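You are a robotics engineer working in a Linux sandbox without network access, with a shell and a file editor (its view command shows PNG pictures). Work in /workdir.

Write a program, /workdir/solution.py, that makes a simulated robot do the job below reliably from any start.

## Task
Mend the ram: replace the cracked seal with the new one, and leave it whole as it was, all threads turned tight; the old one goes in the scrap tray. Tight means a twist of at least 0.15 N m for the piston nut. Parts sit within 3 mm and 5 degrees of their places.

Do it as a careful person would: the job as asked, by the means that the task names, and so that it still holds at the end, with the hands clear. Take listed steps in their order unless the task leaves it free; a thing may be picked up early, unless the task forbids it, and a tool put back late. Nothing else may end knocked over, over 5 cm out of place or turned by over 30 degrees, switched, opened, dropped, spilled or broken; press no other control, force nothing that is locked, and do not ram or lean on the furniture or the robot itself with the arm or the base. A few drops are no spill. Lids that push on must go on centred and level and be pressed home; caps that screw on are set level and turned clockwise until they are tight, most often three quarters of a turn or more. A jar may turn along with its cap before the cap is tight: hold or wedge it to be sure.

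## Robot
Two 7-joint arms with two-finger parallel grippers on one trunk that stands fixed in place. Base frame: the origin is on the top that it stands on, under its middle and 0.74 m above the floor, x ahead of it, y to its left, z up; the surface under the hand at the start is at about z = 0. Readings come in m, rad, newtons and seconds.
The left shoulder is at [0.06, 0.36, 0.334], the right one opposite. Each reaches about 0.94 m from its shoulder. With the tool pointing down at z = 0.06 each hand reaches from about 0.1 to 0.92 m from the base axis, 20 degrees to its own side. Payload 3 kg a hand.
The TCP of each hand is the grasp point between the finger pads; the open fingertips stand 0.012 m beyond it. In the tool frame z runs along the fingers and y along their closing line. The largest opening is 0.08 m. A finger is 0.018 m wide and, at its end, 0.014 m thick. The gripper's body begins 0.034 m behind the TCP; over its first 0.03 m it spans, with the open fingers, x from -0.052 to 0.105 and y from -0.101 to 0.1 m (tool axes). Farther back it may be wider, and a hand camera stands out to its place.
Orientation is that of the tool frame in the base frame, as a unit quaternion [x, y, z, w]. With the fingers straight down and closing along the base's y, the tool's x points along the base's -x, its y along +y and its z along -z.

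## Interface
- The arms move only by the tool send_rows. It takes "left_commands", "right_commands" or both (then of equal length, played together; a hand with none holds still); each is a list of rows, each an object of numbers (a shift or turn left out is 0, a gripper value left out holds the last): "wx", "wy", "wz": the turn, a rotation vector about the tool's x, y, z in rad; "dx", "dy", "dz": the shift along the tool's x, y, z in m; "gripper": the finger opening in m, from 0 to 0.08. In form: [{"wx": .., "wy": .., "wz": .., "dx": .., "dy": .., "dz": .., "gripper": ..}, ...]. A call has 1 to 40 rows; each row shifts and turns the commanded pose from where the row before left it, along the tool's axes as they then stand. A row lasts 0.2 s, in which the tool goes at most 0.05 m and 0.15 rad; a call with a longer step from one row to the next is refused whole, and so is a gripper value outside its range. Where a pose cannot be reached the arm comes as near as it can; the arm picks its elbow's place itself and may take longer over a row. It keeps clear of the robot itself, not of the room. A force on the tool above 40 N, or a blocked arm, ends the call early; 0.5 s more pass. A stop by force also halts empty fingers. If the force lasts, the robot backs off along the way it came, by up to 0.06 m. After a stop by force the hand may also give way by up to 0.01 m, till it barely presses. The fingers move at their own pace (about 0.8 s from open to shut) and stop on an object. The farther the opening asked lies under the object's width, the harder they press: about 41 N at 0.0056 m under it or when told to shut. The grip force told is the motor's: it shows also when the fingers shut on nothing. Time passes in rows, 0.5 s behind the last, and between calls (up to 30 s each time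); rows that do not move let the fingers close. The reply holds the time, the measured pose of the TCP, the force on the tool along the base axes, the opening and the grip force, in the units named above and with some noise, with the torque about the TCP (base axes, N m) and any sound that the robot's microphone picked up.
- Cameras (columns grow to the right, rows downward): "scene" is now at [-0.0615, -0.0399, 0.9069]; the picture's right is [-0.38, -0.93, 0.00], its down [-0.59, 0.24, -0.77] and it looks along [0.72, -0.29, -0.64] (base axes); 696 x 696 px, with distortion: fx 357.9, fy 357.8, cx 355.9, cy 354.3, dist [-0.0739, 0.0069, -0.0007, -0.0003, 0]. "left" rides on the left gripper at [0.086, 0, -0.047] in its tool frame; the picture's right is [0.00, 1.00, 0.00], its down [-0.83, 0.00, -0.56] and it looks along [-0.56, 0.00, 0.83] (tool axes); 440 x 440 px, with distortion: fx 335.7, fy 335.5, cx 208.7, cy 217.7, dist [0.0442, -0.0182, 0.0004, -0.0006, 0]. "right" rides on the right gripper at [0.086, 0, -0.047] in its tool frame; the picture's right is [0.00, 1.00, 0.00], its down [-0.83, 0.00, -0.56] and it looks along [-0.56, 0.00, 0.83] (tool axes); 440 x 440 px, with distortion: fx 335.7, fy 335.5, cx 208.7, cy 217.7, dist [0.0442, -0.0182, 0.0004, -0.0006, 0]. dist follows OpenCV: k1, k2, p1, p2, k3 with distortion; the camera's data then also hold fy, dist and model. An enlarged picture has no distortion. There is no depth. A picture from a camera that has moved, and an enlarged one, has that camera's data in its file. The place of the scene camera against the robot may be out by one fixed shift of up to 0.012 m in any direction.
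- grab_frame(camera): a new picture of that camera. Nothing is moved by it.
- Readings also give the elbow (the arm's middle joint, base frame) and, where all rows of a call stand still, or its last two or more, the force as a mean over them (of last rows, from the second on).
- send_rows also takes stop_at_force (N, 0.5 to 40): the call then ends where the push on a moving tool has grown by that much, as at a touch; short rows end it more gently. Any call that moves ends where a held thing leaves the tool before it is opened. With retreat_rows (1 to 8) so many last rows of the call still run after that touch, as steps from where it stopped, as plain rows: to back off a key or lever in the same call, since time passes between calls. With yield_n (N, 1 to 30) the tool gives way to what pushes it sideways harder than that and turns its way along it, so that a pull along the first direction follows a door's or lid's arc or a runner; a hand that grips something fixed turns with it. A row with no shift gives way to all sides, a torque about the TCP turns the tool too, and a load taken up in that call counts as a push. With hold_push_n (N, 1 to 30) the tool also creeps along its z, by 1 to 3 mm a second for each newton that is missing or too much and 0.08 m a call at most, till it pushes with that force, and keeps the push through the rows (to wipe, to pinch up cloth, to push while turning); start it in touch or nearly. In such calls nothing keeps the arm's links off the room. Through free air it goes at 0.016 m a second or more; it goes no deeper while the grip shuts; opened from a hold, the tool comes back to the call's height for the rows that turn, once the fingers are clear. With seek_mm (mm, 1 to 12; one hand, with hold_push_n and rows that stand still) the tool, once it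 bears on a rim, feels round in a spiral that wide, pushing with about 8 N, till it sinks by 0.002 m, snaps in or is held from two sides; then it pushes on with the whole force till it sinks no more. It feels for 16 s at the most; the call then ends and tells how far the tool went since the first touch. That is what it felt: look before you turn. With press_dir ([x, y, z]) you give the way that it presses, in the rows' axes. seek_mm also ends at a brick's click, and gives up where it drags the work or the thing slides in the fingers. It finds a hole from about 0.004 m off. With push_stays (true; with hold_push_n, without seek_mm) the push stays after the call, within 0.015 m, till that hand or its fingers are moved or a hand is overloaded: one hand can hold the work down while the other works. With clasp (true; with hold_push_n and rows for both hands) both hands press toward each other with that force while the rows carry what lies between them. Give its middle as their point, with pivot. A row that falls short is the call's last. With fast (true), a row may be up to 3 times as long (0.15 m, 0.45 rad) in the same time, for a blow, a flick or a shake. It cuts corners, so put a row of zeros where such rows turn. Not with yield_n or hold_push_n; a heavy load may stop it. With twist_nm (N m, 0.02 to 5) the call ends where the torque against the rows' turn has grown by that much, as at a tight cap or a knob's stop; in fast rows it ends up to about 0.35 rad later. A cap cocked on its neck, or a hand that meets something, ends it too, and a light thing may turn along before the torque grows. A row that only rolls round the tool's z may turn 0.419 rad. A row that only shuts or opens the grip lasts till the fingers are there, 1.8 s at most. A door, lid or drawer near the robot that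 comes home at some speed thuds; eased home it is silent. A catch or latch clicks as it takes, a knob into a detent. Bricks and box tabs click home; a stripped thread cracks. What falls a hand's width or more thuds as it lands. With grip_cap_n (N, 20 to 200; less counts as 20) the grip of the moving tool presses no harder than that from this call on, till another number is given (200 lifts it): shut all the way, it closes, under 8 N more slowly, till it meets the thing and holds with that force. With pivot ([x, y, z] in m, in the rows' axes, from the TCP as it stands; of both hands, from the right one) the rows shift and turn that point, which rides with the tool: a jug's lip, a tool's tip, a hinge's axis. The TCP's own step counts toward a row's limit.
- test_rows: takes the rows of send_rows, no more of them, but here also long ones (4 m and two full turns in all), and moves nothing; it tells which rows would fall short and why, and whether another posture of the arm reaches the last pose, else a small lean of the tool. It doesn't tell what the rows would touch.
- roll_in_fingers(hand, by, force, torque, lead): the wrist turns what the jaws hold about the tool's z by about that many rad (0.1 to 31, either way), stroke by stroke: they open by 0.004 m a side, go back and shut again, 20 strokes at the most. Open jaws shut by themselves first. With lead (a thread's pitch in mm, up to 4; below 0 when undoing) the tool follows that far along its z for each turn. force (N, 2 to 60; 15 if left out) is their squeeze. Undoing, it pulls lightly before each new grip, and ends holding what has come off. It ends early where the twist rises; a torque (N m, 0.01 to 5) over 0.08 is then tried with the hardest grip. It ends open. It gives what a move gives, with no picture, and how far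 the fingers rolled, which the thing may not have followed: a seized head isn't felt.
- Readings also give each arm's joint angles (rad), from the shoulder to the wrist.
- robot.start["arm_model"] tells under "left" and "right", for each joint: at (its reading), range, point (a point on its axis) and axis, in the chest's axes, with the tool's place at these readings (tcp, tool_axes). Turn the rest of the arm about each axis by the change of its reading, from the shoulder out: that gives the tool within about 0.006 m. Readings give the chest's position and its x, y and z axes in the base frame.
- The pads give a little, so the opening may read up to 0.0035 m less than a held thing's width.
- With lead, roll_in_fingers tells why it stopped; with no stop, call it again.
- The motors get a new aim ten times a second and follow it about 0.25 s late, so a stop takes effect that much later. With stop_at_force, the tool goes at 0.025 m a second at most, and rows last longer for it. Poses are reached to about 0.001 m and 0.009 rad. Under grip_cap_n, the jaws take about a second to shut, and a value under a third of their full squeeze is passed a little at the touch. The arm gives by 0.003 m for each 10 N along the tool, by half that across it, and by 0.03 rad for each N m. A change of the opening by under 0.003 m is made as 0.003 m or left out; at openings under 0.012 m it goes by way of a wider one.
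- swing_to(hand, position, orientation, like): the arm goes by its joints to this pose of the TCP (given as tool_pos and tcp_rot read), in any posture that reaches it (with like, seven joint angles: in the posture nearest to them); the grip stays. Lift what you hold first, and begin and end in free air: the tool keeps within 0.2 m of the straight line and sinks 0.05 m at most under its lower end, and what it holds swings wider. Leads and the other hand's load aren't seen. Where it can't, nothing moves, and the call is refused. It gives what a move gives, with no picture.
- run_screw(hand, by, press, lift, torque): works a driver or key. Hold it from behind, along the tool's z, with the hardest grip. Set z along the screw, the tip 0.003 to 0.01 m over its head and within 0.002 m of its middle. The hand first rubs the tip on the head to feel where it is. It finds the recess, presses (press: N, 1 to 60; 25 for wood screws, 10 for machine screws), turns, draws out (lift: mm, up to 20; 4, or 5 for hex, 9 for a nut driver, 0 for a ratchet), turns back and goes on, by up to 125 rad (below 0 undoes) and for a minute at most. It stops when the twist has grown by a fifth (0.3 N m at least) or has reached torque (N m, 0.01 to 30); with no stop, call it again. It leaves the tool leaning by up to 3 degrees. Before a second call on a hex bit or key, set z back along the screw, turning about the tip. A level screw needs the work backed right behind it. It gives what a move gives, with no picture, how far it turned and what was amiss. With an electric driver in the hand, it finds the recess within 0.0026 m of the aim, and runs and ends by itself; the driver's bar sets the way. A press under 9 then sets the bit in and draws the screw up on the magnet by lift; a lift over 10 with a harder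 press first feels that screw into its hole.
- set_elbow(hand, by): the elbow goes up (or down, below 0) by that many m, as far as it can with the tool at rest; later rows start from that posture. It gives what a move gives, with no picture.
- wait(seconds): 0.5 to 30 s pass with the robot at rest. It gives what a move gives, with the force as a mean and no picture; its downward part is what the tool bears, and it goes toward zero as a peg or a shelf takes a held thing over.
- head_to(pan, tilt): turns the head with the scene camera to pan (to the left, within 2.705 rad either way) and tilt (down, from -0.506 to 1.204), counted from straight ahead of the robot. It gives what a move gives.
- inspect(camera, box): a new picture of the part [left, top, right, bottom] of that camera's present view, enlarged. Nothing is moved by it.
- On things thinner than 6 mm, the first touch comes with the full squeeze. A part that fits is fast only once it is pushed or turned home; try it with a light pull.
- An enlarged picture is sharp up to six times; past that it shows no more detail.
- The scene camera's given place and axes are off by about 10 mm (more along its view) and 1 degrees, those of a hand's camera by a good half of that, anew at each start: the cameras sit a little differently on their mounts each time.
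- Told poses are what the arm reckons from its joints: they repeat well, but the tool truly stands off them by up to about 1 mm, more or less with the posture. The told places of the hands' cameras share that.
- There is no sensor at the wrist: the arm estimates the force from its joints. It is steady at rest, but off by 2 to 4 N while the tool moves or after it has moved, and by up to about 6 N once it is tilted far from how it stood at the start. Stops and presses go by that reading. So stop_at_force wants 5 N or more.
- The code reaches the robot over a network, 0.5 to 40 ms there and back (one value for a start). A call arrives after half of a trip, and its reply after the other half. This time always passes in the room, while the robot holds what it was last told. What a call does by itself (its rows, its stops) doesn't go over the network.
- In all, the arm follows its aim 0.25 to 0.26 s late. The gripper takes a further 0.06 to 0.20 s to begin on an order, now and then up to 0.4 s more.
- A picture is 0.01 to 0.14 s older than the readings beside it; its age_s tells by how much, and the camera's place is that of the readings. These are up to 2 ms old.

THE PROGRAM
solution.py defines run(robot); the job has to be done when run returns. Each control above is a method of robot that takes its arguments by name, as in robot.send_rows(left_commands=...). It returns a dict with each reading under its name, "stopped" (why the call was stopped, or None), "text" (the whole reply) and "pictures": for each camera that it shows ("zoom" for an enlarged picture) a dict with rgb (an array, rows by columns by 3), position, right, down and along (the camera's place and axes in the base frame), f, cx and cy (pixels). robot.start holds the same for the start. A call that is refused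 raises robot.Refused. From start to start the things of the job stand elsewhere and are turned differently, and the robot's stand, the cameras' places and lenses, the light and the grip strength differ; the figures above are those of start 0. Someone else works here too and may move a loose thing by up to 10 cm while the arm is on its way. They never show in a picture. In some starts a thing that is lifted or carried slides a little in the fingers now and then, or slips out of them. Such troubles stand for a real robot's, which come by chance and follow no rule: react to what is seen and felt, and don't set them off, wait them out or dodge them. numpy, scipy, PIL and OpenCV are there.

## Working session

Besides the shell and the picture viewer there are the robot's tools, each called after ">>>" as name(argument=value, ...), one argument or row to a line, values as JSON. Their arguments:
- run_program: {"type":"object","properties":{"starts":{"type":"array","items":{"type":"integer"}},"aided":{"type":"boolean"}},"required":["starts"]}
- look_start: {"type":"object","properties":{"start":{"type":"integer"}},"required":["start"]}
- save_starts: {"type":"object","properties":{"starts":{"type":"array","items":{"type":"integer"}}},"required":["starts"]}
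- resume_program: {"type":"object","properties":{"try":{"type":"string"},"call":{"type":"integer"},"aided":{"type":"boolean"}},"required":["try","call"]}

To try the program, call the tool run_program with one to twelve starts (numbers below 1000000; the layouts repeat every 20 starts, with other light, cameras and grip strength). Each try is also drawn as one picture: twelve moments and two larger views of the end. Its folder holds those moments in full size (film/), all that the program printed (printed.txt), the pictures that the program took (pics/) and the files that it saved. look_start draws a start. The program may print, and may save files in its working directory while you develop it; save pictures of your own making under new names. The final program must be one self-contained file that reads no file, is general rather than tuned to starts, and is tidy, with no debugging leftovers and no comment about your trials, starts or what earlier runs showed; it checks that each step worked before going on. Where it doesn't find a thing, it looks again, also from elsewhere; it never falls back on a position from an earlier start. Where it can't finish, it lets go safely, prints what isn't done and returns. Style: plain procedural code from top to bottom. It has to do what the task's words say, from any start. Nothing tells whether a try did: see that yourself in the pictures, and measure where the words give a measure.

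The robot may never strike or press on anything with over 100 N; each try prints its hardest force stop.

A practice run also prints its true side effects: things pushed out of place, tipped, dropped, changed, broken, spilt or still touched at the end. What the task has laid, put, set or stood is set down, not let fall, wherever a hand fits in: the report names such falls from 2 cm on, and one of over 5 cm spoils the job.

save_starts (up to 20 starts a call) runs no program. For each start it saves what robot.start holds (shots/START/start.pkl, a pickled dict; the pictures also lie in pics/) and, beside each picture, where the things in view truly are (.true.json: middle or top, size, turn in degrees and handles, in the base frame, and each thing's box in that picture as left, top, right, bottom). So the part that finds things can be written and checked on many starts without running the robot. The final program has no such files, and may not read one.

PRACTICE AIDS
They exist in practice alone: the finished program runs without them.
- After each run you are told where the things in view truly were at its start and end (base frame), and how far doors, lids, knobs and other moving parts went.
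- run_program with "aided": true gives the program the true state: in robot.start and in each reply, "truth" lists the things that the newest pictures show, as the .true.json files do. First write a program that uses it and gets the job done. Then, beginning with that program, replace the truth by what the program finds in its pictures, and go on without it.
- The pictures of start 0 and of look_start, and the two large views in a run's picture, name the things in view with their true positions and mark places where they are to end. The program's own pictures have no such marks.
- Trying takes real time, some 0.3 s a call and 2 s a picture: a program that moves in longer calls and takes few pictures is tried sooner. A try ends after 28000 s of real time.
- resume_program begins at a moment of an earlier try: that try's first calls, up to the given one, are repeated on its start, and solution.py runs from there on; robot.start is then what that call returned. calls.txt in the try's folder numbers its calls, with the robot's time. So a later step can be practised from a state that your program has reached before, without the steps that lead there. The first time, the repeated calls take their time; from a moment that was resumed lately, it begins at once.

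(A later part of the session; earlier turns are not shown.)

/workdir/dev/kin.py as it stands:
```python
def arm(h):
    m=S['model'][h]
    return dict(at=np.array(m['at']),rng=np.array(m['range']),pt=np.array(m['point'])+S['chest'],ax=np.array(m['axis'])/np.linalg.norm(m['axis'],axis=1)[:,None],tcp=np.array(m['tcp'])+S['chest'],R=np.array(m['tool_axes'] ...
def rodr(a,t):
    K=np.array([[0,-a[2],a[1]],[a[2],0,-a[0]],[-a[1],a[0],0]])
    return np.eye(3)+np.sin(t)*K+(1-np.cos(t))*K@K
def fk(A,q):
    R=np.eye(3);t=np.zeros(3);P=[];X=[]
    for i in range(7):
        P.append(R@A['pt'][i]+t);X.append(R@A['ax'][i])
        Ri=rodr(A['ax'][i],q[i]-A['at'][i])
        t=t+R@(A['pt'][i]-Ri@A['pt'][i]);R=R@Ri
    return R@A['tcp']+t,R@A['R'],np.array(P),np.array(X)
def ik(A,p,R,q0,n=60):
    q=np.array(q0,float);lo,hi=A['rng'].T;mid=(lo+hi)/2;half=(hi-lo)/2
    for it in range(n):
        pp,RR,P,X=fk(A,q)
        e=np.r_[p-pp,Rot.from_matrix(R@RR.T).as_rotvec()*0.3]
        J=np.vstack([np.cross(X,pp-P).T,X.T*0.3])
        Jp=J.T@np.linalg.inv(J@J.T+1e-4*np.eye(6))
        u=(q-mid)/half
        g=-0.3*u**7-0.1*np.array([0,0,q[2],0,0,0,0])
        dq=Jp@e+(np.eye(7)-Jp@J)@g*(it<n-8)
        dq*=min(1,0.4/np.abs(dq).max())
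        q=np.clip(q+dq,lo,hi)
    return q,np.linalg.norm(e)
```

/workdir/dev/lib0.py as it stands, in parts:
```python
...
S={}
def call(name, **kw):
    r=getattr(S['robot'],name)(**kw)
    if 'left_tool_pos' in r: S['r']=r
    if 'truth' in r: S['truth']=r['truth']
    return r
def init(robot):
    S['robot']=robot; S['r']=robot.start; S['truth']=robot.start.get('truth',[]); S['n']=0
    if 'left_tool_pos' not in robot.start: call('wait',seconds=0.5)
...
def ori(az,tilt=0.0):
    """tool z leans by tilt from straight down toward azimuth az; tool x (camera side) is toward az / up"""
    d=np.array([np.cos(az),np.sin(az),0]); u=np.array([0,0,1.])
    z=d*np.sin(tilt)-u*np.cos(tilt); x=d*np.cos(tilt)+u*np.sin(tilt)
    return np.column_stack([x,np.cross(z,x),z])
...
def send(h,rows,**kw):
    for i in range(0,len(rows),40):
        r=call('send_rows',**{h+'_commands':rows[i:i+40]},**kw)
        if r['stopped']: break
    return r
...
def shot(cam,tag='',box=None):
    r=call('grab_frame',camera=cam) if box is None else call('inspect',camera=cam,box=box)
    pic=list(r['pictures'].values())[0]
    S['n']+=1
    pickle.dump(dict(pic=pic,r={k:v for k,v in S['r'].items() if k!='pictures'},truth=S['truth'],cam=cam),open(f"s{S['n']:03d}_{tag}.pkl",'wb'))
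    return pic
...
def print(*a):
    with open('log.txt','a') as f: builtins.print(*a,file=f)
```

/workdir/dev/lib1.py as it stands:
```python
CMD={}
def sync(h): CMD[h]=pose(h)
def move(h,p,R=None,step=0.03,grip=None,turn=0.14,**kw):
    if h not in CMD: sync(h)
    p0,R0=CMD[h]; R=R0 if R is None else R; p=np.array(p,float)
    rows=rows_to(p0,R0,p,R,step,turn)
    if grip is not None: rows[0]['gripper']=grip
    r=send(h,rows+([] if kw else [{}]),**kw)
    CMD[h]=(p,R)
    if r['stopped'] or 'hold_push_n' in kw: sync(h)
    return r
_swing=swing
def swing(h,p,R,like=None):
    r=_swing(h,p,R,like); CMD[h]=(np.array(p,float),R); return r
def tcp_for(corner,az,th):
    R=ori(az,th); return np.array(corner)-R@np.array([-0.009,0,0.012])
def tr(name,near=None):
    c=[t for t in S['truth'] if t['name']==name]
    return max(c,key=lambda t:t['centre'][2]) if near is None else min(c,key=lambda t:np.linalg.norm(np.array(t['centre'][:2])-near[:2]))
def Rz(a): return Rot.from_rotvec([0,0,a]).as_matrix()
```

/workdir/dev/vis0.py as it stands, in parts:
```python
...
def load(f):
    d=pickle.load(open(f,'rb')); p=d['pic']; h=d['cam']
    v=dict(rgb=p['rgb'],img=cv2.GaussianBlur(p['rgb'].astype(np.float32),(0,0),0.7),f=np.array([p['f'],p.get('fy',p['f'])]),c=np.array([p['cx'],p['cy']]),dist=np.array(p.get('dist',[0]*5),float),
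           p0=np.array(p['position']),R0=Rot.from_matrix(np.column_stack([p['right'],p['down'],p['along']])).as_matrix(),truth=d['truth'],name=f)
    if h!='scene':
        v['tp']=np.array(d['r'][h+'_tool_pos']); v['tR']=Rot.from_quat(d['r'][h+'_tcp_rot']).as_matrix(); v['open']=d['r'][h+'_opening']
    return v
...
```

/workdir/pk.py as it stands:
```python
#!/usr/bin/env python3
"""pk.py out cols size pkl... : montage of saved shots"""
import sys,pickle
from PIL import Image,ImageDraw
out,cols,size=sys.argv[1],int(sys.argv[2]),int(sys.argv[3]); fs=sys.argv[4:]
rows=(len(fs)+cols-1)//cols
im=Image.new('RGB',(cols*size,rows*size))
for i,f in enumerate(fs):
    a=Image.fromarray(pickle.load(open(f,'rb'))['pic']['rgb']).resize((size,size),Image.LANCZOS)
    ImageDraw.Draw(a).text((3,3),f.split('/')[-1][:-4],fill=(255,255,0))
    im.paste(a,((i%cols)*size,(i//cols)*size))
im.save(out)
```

View /workdir/v/a.png

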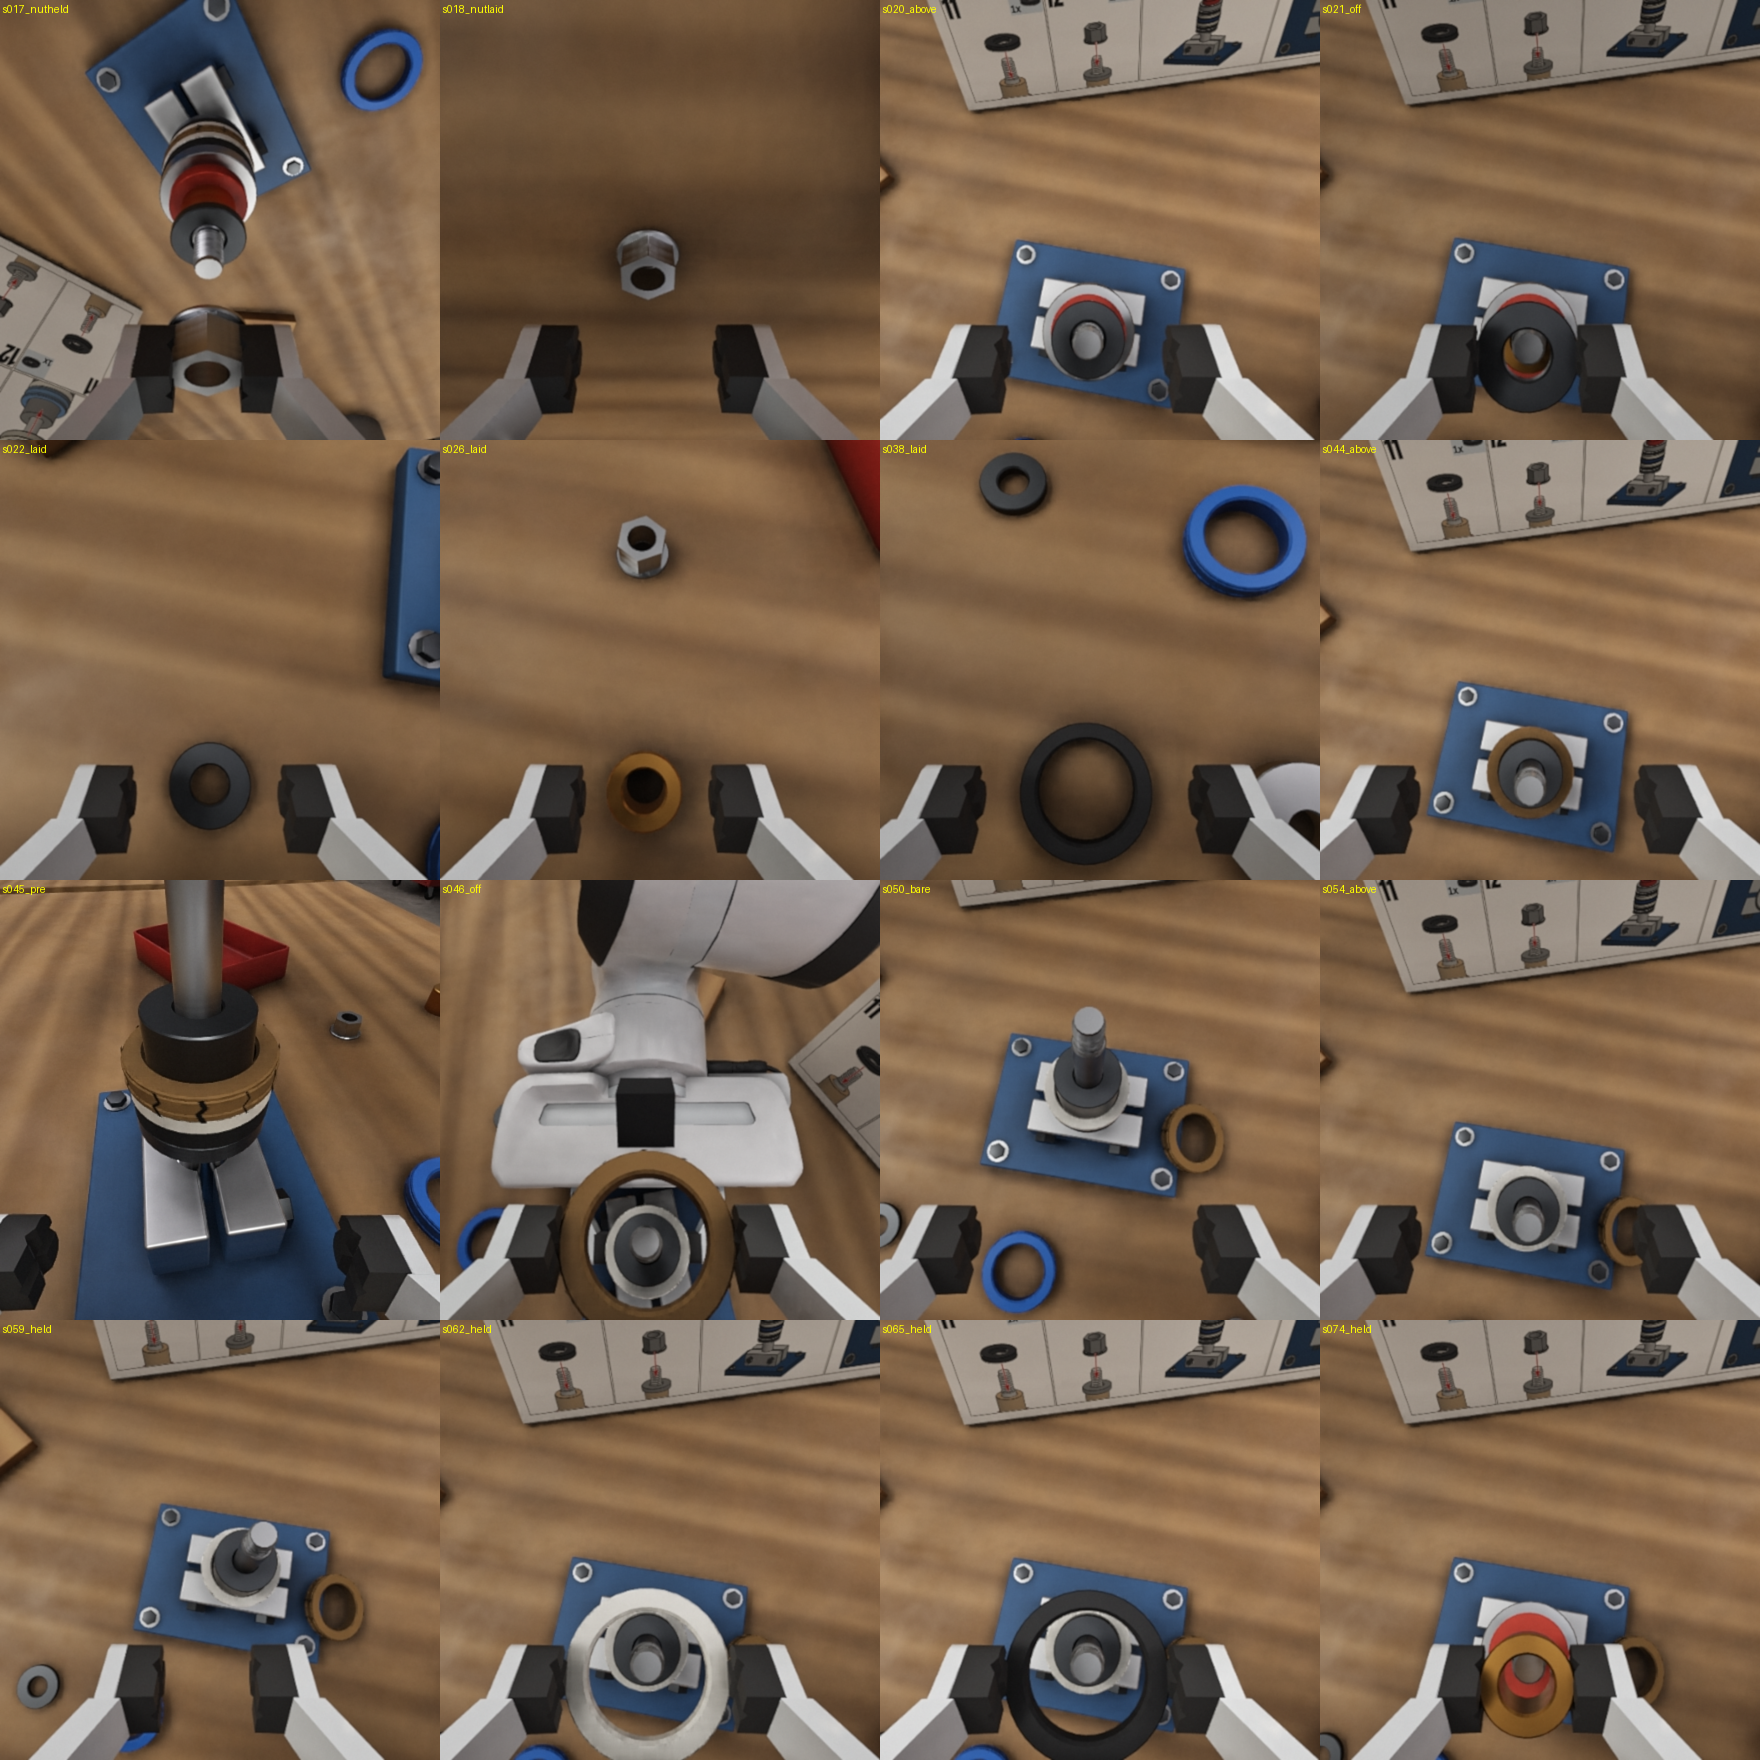

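View /workdir/v/b.png

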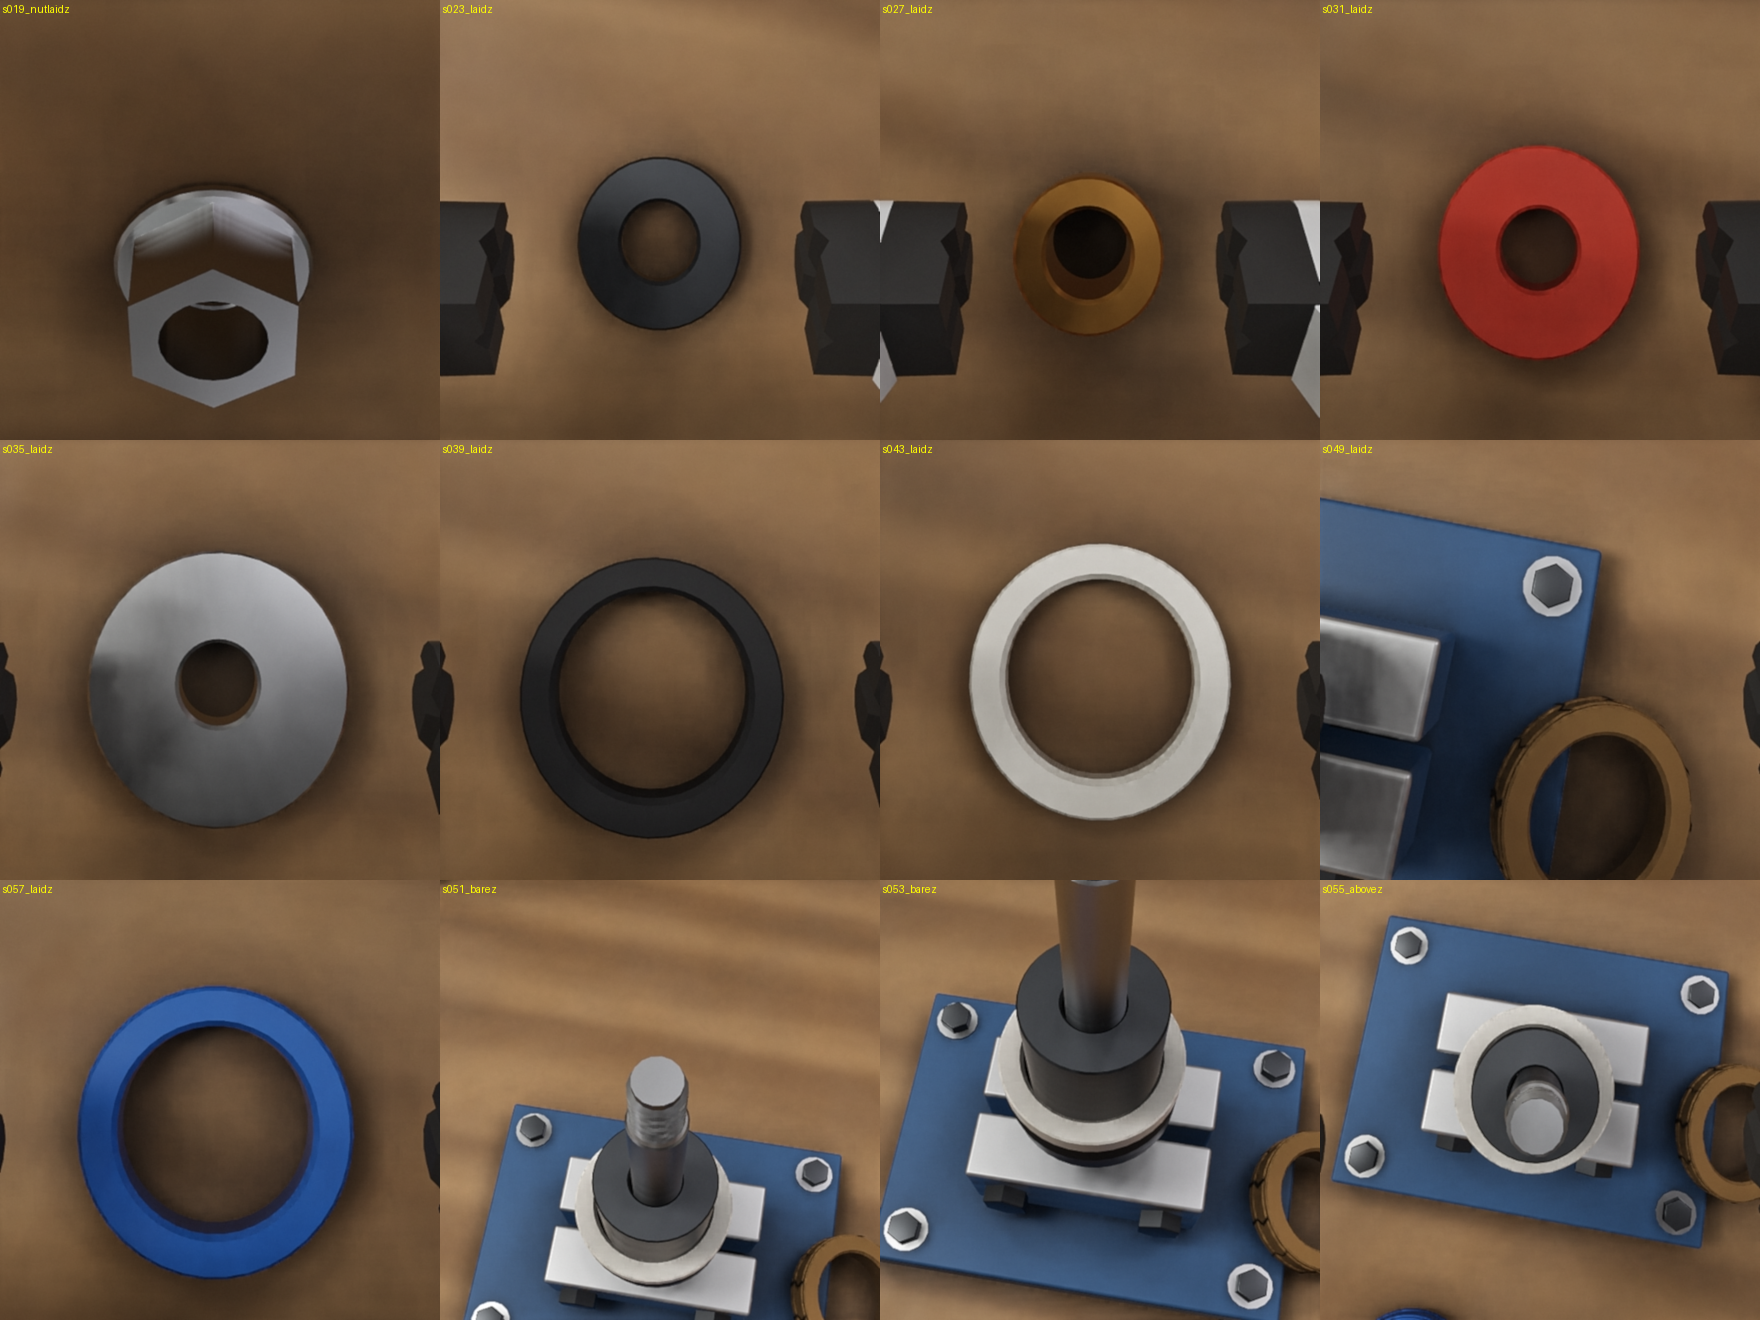

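```bash
cd /workdir; cat > /tmp/t.py <<'E'
import json,pickle,numpy as np
np.set_printoptions(precision=3,suppress=True,linewidth=200)
for i in range(20):
    T=json.load(open(f'shots/{i}/pics/000_scene.true.json'))['things']
    d={t['name']:t for t in T}
    ram=d['piston nut']; c=np.array(ram['centre'][:2]); a=np.radians(ram['yaw']); R=np.array([[np.cos(a),np.sin(a)],[-np.sin(a),np.cos(a)]])
    f=lambda t:R@(np.array(t.get('centre',t.get('top'))[:2])-c)
    s=d.get('new seal'); l=d.get('leaflet'); tr=d.get('ram scrap')
    st=pickle.load(open(f'shots/{i}/start.pkl','rb'))
    print(i,c,ram['yaw'],'seal',s['centre'],f(s),s['tilt'],'| leaf',f(l),l['yaw']-ram['yaw'],l['size'],'| tray',tr['top'][:2],f(tr),tr['yaw']-ram['yaw'],len(T),st['head pan, tilt'])
st=pickle.load(open('shots/0/start.pkl','rb'))
print(st['arm_model']['right']); print(st.keys())
E
python /tmp/t.py; ls runs/003_start18/pics runs/008_start2/pics runs/002_start1/pics
```

```text
0 [ 0.55 -0.06] 0.0 seal [0.52, -0.183, 0.005] [-0.03  -0.123] 0 | leaf [0.019 0.331] 18.0 [0.42, 0.193, 0.265] | tray [0.828, -0.108] [ 0.278 -0.048] 26.0 14 [-0.384, 0.688]
1 [ 0.29 -0.2 ] -90.0 seal [0.349, -0.018, 0.013] [-0.182  0.059] 19 | leaf [-0.088  0.315] 9.0 [0.42, 0.193, 0.265] | tray [0.345, -0.538] [0.338 0.055] -13.0 12 [-0.578, 0.965]
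2 [0.29 0.  ] -90.0 seal [0.294, 0.126, 0.005] [-0.126  0.004] 0 | leaf [-0.118  0.325] 2.0 [0.42, 0.193, 0.265] | tray [0.282, -0.245] [ 0.245 -0.008] 12.0 12 [-0.222, 1.066]
3 [ 0.29 -0.2 ] -90.0 seal [0.259, 0.074, 0.013] [-0.274 -0.031] 18 | leaf [-0.128  0.256] 7.0 [0.42, 0.193, 0.265] | tray [0.274, -0.544] [ 0.344 -0.016] 5.0 10 [-0.562, 1.114]
4 [ 0.276 -0.219] -45.0 seal [0.054, -0.139, 0.016] [-0.214 -0.1  ] 27 | leaf [-0.029  0.244] -13.0 [0.42, 0.193, 0.265] | tray [0.392, -0.535] [ 0.305 -0.141] -3.0 11 [-0.763, 1.049]
5 [ 0.29 -0.2 ] -90.0 seal [0.354, -0.066, 0.005] [-0.134  0.064] 0 | leaf [-0.088  0.3  ] 5.0 [0.42, 0.193, 0.265] | tray [0.407, -0.482] [0.282 0.117] 24.0 15 [-0.55, 1.023]
6 [ 0.55 -0.06] 0.0 seal [0.609, -0.008, 0.015] [0.059 0.052] 25 | leaf [0.012 0.286] -18.0 [0.42, 0.193, 0.265] | tray [0.794, -0.205] [ 0.244 -0.145] -20.0 15 [-0.175, 0.923]
7 [ 0.19 -0.15] -90.0 seal [0.172, -0.012, 0.016] [-0.138 -0.018] 28 | leaf [0.038 0.356] -9.0 [0.42, 0.193, 0.265] | tray [0.276, -0.37] [0.22  0.086] -33.0 11 [-0.414, 1.15]
8 [ 0.276 -0.219] -45.0 seal [0.298, -0.079, 0.005] [-0.083  0.115] 0 | leaf [-0.042  0.331] 7.0 [0.42, 0.193, 0.265] | tray [0.56, -0.454] [0.367 0.035] -9.0 10 [-0.298, 1.011]
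9 [ 0.29 -0.2 ] -90.0 seal [0.374, -0.245, 0.005] [0.045 0.084] 0 | leaf [0.037 0.264] -1.0 [0.42, 0.193, 0.265] | tray [0.336, -0.391] [0.191 0.046] 35.0 14 [-0.442, 1.068]
10 [ 0.29 -0.2 ] -90.0 seal [0.246, 0.005, 0.014] [-0.205 -0.044] 21 | leaf [-0.174  0.218] -4.0 [0.42, 0.193, 0.265] | tray [0.393, -0.555] [0.355 0.103] -29.0 14 [-0.445, 1.084]
11 [ 0.276 -0.148] -45.0 seal [0.131, -0.006, 0.015] [-0.203 -0.002] 25 | leaf [-0.021  0.243] 19.0 [0.42, 0.193, 0.265] | tray [0.434, -0.341] [ 0.248 -0.025] 30.0 15 [-0.302, 1.101]
12 [ 0.55 -0.06] 0.0 seal [0.558, -0.199, 0.005] [ 0.008 -0.139] 0 | leaf [-0.126  0.302] 17.0 [0.42, 0.193, 0.265] | tray [0.878, -0.137] [ 0.328 -0.077] 0.0 14 [-0.386, 0.925]
13 [ 0.55 -0.06] 0.0 seal [0.467, -0.046, 0.014] [-0.083  0.014] 23 | leaf [-0.157  0.333] 0.0 [0.42, 0.193, 0.265] | tray [0.765, -0.039] [0.215 0.021] 39.0 15 [0.248, 0.824]
14 [ 0.276 -0.148] -45.0 seal [0.077, -0.1, 0.014] [-0.175 -0.107] 23 | leaf [-0.132  0.286] 8.0 [0.42, 0.193, 0.265] | tray [0.499, -0.397] [ 0.334 -0.018] -7.0 11 [-0.347, 1.131]
15 [ 0.55 -0.06] 0.0 seal [0.447, -0.028, 0.005] [-0.103  0.032] 0 | leaf [-0.075  0.232] 10.0 [0.42, 0.193, 0.265] | tray [0.823, -0.002] [0.273 0.058] -29.0 14 [-0.11, 0.915]
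16 [ 0.276 -0.148] -45.0 seal [0.171, 0.009, 0.013] [-0.185  0.037] 18 | leaf [-0.08   0.255] 13.0 [0.42, 0.193, 0.265] | tray [0.357, -0.368] [ 0.213 -0.098] -3.0 14 [-0.222, 1.201]
17 [ 0.276 -0.219] -45.0 seal [0.154, -0.076, 0.013] [-0.187  0.015] 19 | leaf [-0.046  0.257] 16.0 [0.42, 0.193, 0.265] | tray [0.355, -0.476] [ 0.238 -0.126] 33.0 10 [-0.503, 1.112]
18 [0.29 0.1 ] -90.0 seal [0.397, 0.284, 0.012] [-0.184  0.107] 17 | leaf [0.039 0.316] 1.0 [0.42, 0.193, 0.265] | tray [0.173, -0.146] [ 0.246 -0.117] 20.0 12 [0.049, 1.117]
19 [ 0.55 -0.06] 0.0 seal [0.474, 0.031, 0.005] [-0.076  0.091] 0 | leaf [-0.156  0.264] 1.0 [0.42, 0.193, 0.265] | tray [0.814, -0.135] [ 0.264 -0.075] -35.0 14 [-0.257, 1.04]
{'at': [0.02461, -0.22951, 0.00489, 2.17311, 0.00209, 1.19782, 0.02775], 'range': [[-2.86234, 2.86234], [-1.72788, 1.72788], [-2.86234, 2.86234], [0.10472, 3.03687], [-2.86234, 2.86234], [-0.57596, 3.12414], [-3.64774, 2.07694]], 'point': [[0.06, -0.36, 0.0], [0.06, -0.36, 0.0], [-0.0118, -0.3618, 0.3078], [0.0685, -0.3594, 0.3265], [0.456, -0.3481, 0.2634], [0.456, -0.3481, 0.2634], [0.5439, -0.3455, 0.1565]], 'axis': [[0.0, 0.0, 1.0], [-0.0246, 0.9997, 0.0], [-0.2273, -0.0056, 0.9738], [-0.0294, 0.9996, -0.0011], [0.9309, 0.0269, -0.3643], [-0.0286, 0.9996, 0.0008], [0.0001, 0.0008, -1.0]], 'slides': [False, False, False, False, False, False, False], 'tcp': [0.5439, -0.3454, 0.0565], 'tool_axes': [[-1.0, -0.0008, -0.0001], [-0.0008, 1.0, 0.0008], [0.0001, 0.0008, -1.0]]}
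dict_keys(['stopped', 'text', 'time', 'left_tool_pos', 'left_tcp_rot', 'left_contact_force', 'left_wrist_torque', 'left_opening', 'left_grasp_force', 'left_joint angles', 'left_elbow', 'right_tool_pos', 'right_tcp_rot', 'right_contact_force', 'right_wrist_torque', 'right_opening', 'right_grasp_force', 'right_joint angles', 'right_elbow', 'chest position', 'chest axes', 'head pan, tilt', 'pictures', 'arm_model'])
runs/002_start1/pics:
000_left.json
000_left.png
000_right.json
000_right.png
000_scene.json
000_scene.png

runs/003_start18/pics:
000_left.json
000_left.png
000_right.json
000_right.png
000_scene.json
000_scene.png
001_zoom.json
001_zoom.png
002_zoom.json
002_zoom.png
003_zoom.json
003_zoom.png
004_zoom.json
004_zoom.png
005_zoom.json
005_zoom.png
006_zoom.json
006_zoom.png
007_right.json
007_right.png
010_left.json
010_left.png
013_left.json
013_left.png
014_zoom.json
014_zoom.png

runs/008_start2/pics:
000_left.json
000_left.png
000_right.json
000_right.png
000_scene.json
000_scene.png
083_scene.json
083_scene.png
084_zoom.json
084_zoom.png
```

```bash
cd /workdir/dev; cat > /tmp/t.py <<'E'
exec(open('lib0.py').read().split('import builtins')[0]); exec(open('kin.py').read())
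st=pickle.load(open('../shots/0/start.pkl','rb')); S['model']=st['arm_model']; S['chest']=np.array(st['chest position'])
for h in ('right','left'):
    A=arm(h); p,R,P,X=fk(A,np.zeros(7)); print(p,R,P,X,sep='\n')
A=arm('right')
for q in ([0,-0.5,-1.4,1.9,-0.5,1.3,0],[0,-0.6,-1.2,2.0,-0.5,1.5,0.3],[-0.3,-0.6,-1.0,2.1,-0.5,1.5,0.]):
    p,R,P,X=fk(A,q); print(p,R[:,2],R[:,0],P[3],P[4])
for i in range(20):
    st=pickle.load(open(f'../shots/{i}/start.pkl','rb')); print(st['left_tool_pos'],st['right_tool_pos'],st['left_joint angles'],st['right_joint angles'], np.array(st['pictures']['scene']['position']))
E
python /tmp/t.py
```

```text
[-0.0277 -0.3599  1.2412]
[[ 1.     -0.0001  0.    ]
 [ 0.0001  1.     -0.0001]
 [-0.      0.0001  1.    ]]
[[ 0.0601 -0.3599  0.3343]
 [ 0.0601 -0.3599  0.3343]
 [ 0.0602 -0.3599  0.6504]
 [ 0.1427 -0.3599  0.6503]
 [ 0.0602 -0.36    1.0343]
 [ 0.0602 -0.36    1.0343]
 [-0.0277 -0.36    1.1412]]
[[ 0.      0.      1.    ]
 [ 0.      1.      0.    ]
 [ 0.0001 -0.      1.    ]
 [-0.      1.      0.    ]
 [ 0.0001 -0.0001  1.    ]
 [ 0.      1.      0.0001]
 [ 0.     -0.0001  1.    ]]
[-0.0279  0.3601  1.2414]
[[ 1. -0. -0.]
 [ 0.  1.  0.]
 [ 0. -0.  1.]]
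[[ 0.0601  0.3601  0.3343]
 [ 0.0601  0.3601  0.3343]
 [ 0.0601  0.3601  0.6503]
 [ 0.1426  0.3602  0.6503]
 [ 0.0601  0.3601  1.0343]
 [ 0.0601  0.3601  1.0343]
 [-0.0279  0.3601  1.1414]]
[[ 0.      0.     -1.    ]
 [-0.0001  1.      0.    ]
 [ 0.     -0.     -1.    ]
 [-0.0001  1.      0.    ]
 [ 0.     -0.     -1.    ]
 [-0.      1.      0.    ]
 [ 0.     -0.     -1.    ]]
[ 0.0324 -0.9214  0.4087] [ 0.0224 -0.0586 -0.998 ] [-0.301   0.9516 -0.0627] [-0.079  -0.4412  0.6184] [ 0.0013 -0.8256  0.6097]
[ 0.1154 -0.8476  0.4071] [ 0.0084  0.1062 -0.9943] [-0.2302  0.9678  0.1015] [-0.0936 -0.4368  0.612 ] [ 0.069  -0.7942  0.6205]
[ 0.0673 -0.8174  0.4194] [-0.0345  0.0756 -0.9965] [-0.4288  0.8996  0.0831] [-0.0957 -0.3844  0.6203] [ 0.0367 -0.754   0.6329]
[0.6275, 0.1371, 0.3952] [0.5439, -0.3455, 0.3905] [0.3, 0.155, 0.08, 1.707, -0.014, 1.279, 0.382] [0.024, -0.229, 0.005, 2.173, 0.002, 1.197, 0.028] [-0.0615 -0.0399  0.9069]
[0.4786, -0.0797, 0.3993] [0.3951, -0.4506, 0.444] [0.73, 0.145, 0.086, 1.71, -0.012, 1.286, 0.819] [-0.188, -0.675, -0.056, 2.409, -0.035, 1.408, -0.225] [-0.0868 -0.0476  0.88  ]
[0.5383, 0.1021, 0.4234] [0.4251, -0.297, 0.4555] [0.407, -0.061, 0.086, 1.904, 0.005, 1.299, 0.49] [0.065, -0.599, 0.082, 2.325, 0.047, 1.415, 0.126] [-0.0835 -0.0172  0.8716]
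[0.48, -0.0687, 0.4496] [0.3903, -0.4943, 0.3791] [0.555, 0.124, 0.26, 1.613, -0.033, 1.408, 0.817] [-0.365, -0.634, -0.017, 2.548, -0.01, 1.229, -0.375] [-0.0973 -0.0394  0.8679]
[0.4851, -0.0065, 0.4445] [0.4498, -0.5325, 0.3636] [0.634, -0.005, 0.077, 1.785, 0.0, 1.363, 0.712] [-0.417, -0.394, 0.002, 2.4, 0.0, 1.134, -0.417] [-0.1021 -0.0554  0.873 ]
[0.4821, -0.0581, 0.3879] [0.3039, -0.4264, 0.4265] [0.593, 0.108, 0.197, 1.791, -0.023, 1.243, 0.796] [-0.134, -1.011, -0.087, 2.632, -0.072, 1.52, -0.176] [-0.0897 -0.043   0.8751]
[0.6732, 0.1533, 0.3928] [0.5652, -0.3642, 0.359] [0.262, 0.281, 0.075, 1.541, -0.023, 1.321, 0.34] [0.009, -0.148, -0.016, 2.169, -0.002, 1.119, -0.007] [-0.0709 -0.0158  0.8837]
[0.4087, -0.0391, 0.4565] [0.3659, -0.492, 0.377] [0.77, -0.105, 0.079, 1.869, 0.009, 1.375, 0.846] [-0.36, -0.717, -0.04, 2.608, -0.028, 1.251, -0.38] [-0.0954 -0.0284  0.8653]
[0.4757, -0.0951, 0.3648] [0.4538, -0.5242, 0.3494] [0.223, 0.232, 0.668, 1.74, -0.154, 1.22, 0.932] [-0.393, -0.38, -0.002, 2.424, -0.002, 1.098, -0.394] [-0.0802 -0.0245  0.8762]
[0.5668, -0.0026, 0.3819] [0.3871, -0.408, 0.3499] [0.452, 0.204, 0.187, 1.679, -0.04, 1.26, 0.646] [-0.126, -0.712, -0.017, 2.674, -0.012, 1.178, -0.134] [-0.0892 -0.0334  0.8714]
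[0.4757, -0.0944, 0.3877] [0.3686, -0.4659, 0.4023] [0.833, 0.176, -0.003, 1.696, 0.0, 1.267, 0.829] [-0.291, -0.749, -0.031, 2.564, -0.023, 1.325, -0.309] [-0.0905 -0.0331  0.8703]
[0.4803, -0.0707, 0.408] [0.3654, -0.3766, 0.434] [0.789, 0.127, 0.009, 1.712, -0.002, 1.304, 0.799] [0.028, -0.82, -0.061, 2.522, -0.042, 1.436, -0.01] [-0.0882 -0.0225  0.8688]
[0.5598, 0.1111, 0.3626] [0.4504, -0.2485, 0.3886] [0.346, 0.01, 0.117, 1.976, -0.002, 1.155, 0.463] [0.106, -0.48, 0.148, 2.402, 0.073, 1.215, 0.215] [-0.0762 -0.0339  0.8835]
[0.511, 0.1382, 0.3562] [0.4934, -0.2519, 0.421] [0.349, -0.154, 0.103, 2.182, 0.017, 1.114, 0.443] [0.115, -0.358, 0.113, 2.217, 0.042, 1.281, 0.209] [-0.0651  0.024   0.893 ]
[0.4836, -0.0419, 0.4169] [0.43, -0.5158, 0.4273] [0.677, 0.068, 0.086, 1.765, -0.007, 1.309, 0.764] [-0.346, -0.501, -0.044, 2.325, -0.021, 1.318, -0.379] [-0.0919 -0.0247  0.8667]
[0.5557, 0.1366, 0.3664] [0.5361, -0.2904, 0.4421] [0.33, -0.035, 0.093, 2.021, 0.003, 1.157, 0.421] [0.065, -0.253, 0.072, 2.065, 0.019, 1.33, 0.129] [-0.0693 -0.01    0.8845]
[0.5775, -0.0069, 0.4014] [0.3546, -0.481, 0.4179] [0.555, 0.236, 0.072, 1.583, -0.017, 1.321, 0.628] [-0.305, -0.778, -0.065, 2.538, -0.045, 1.381, -0.346] [-0.0959 -0.0144  0.8619]
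[0.4817, -0.058, 0.3649] [0.4322, -0.4566, 0.4063] [0.12, 0.15, 0.7, 1.834, -0.105, 1.192, 0.853] [-0.215, -0.55, -0.033, 2.417, -0.019, 1.276, -0.237] [-0.0949 -0.0358  0.8681]
[0.5556, 0.3403, 0.4034] [0.519, -0.0708, 0.3923] [0.065, -0.201, -0.023, 2.11, -0.005, 1.23, 0.045] [0.48, -0.054, 0.08, 1.976, 0.005, 1.218, 0.559] [-0.0863  0.0036  0.8677]
[0.4999, 0.1469, 0.4281] [0.5171, -0.3142, 0.4122] [0.3, -0.23, 0.138, 2.075, 0.031, 1.293, 0.426] [0.01, -0.314, 0.08, 2.201, 0.026, 1.255, 0.077] [-0.0819 -0.0206  0.8736]
```

```bash
cd /workdir/dev; cat > e5.py <<'E'
def run(robot):
    init(robot); S['model']=robot.start['arm_model']; S['chest']=np.array(robot.start['chest position'])
    h='right'; g='left'; U=np.array([0,0,1.])
    q=[0,-0.6,-1.2,2.0,-0.5,1.5,0.3]
    def home(k):
        p,R,_,_=fk(arm(k),q); swing(k,p,R,like=q); print(k,S['r'][k+'_joint angles'])
    home(h); home(g)
    call('head_to',pan=-0.3,tilt=1.05); shot('scene','rest')
    # mast
    for p,az,t in (((0.33,-0.12,0.30),-20,-15),((0.30,-0.12,0.45),-20,-35),((0.16,-0.2,0.40),-60,-10),((0.3,-0.12,0.2),-20,-25)):
        try:
            swing(h,p,ori(np.radians(az),np.radians(t))); shot(h,'mast'); print(S['r']['right_joint angles'])
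        except robot.Refused as e: print('ref',e)
    # left hand seen from the right camera
    home(h)
    pl=np.array([0.36,-0.1,0.36]); Rl=ori(np.radians(-80),np.radians(90))
    swing(g,pl,Rl,like=[0.6,0,0,2.2,1.0,0.5,0]); print(S['r']['left_joint angles'])
    for k in range(5):
        shot('scene','hand')
        pic=S['last']; 
        X=pl-Rl[:,2]*0.08-np.array(pic['position']); u=X@pic['right']/(X@pic['along'])*pic['f']+pic['cx']; v=X@pic['down']/(X@pic['along'])*pic['f']+pic['cy']
        shot('scene','handz',box=[int(u-110),int(v-110),int(u+110),int(v+110)])
        sgn=1 if S['r']['left_joint angles'][6]>0 else -1
        if k==0: sg=sgn
        send(g,[{'wz':sg*np.pi/12}]*3+[{}]); print(S['r']['left_joint angles'])
    home(g)
    for p,az,t in (((0.26,-0.04,0.10),-60,10),((0.25,0.0,0.05),-90,0)):
        swing(h,np.array(p)+U*0.2,ori(np.radians(az+180),np.radians(t))); move(h,np.array(p)+np.array([0,0.06,0])); shot(h,'block'); move(h,np.array(p)+U*0.2)
E
sed -i 's/    S\[.n.\]+=1/    S["n"]+=1; S["last"]=pic/' lib0.py; cat lib0.py lib1.py kin.py e5.py > ../solution.py
```

```text
(no output)
```

>>> run_program(
  starts=[0],
  aided=true,
)

```text
start 0: the program ran to its end; ended at 56 s after 38 calls; force stops 0; side effects: none; picture: runs/011_start0/film.png
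truly, at the start (base frame, m): piston body middle [0.55, -0.06, 0.083], turned 0.0 degrees; guide ring middle [0.55, -0.06, 0.072], turned 0.0 degrees; backing ring middle [0.55, -0.06, 0.079], turned 0.0 degrees; new seal middle [0.52, -0.183, 0.005], turned -76.0 degrees; backing ring middle [0.55, -0.06, 0.095], turned 0.0 degrees; guide ring middle [0.55, -0.06, 0.102], turned 0.0 degrees; piston plate middle [0.55, -0.06, 0.112], turned 0.0 degrees; buffer ring middle [0.55, -0.06, 0.121], turned 0.0 degrees; cushion sleeve middle [0.55, -0.06, 0.135], turned 0.0 degrees; thick washer middle [0.55, -0.06, 0.148], turned 0.0 degrees; piston nut middle [0.55, -0.06, 0.157], turned 0.0 degrees; cracked seal middle [0.55, -0.06, 0.087], turned 0.0 degrees; ram scrap top [0.828, -0.108, 0.004], turned 26.0 degrees; leaflet middle [0.569, 0.271, 0.133], turned 18.0 degrees
truly, at the end (base frame, m): piston body middle [0.55, -0.06, 0.083], turned 0.0 degrees; guide ring middle [0.55, -0.06, 0.072], turned 0.0 degrees; backing ring middle [0.55, -0.06, 0.079], turned 0.0 degrees; new seal middle [0.52, -0.183, 0.005], turned -76.0 degrees; backing ring middle [0.55, -0.06, 0.095], turned 0.0 degrees; guide ring middle [0.55, -0.06, 0.102], turned 0.0 degrees; piston plate middle [0.55, -0.06, 0.112], turned 0.0 degrees; buffer ring middle [0.55, -0.06, 0.121], turned 0.0 degrees; cracked seal middle [0.55, -0.06, 0.087], turned 0.0 degrees; ram scrap top [0.828, -0.108, 0.004], turned 26.0 degrees; seal block middle [0.293, 0.023, 0.008], turned -35.0 degrees; leaflet middle [0.569, 0.271, 0.133], turned 18.0 degrees
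```

```bash
cd /workdir; R=runs/011_start0; cat $R/log.txt; python pk.py v/a.png 4 480 $R/s*_rest.pkl $R/s*_mast.pkl $R/s*_handz.pkl $R/s*block.pkl
```

```text
right [0.007, -0.613, -1.199, 2.002, -0.51, 1.501, 0.311]
left [0.01, -0.614, -1.203, 1.998, -0.511, 1.508, 0.311]
[1.054, -0.494, -0.407, 2.604, 0.042, 1.131, -2.108]
[1.098, -0.55, -0.473, 2.274, 0.288, 1.669, -2.086]
[0.639, -1.354, 0.105, 2.826, 0.274, 1.637, -1.41]
[0.827, -0.274, -0.201, 2.724, 0.375, 0.969, -2.409]
right [0.012, -0.614, -1.204, 1.997, -0.513, 1.508, 0.312]
[1.641, -0.255, -0.77, 2.546, 2.431, 0.833, 0.325]
[1.513, -0.23, -0.644, 2.55, 2.431, 0.853, -0.433]
[1.442, -0.22, -0.574, 2.555, 2.436, 0.869, -1.208]
[1.401, -0.215, -0.534, 2.555, 2.443, 0.871, -1.986]
[1.297, -0.206, -0.431, 2.557, 2.443, 0.881, -2.756]
[1.258, -0.201, -0.393, 2.559, 2.447, 0.887, -3.536]
left [0.012, -0.618, -1.204, 1.998, -0.511, 1.506, 0.307]
```

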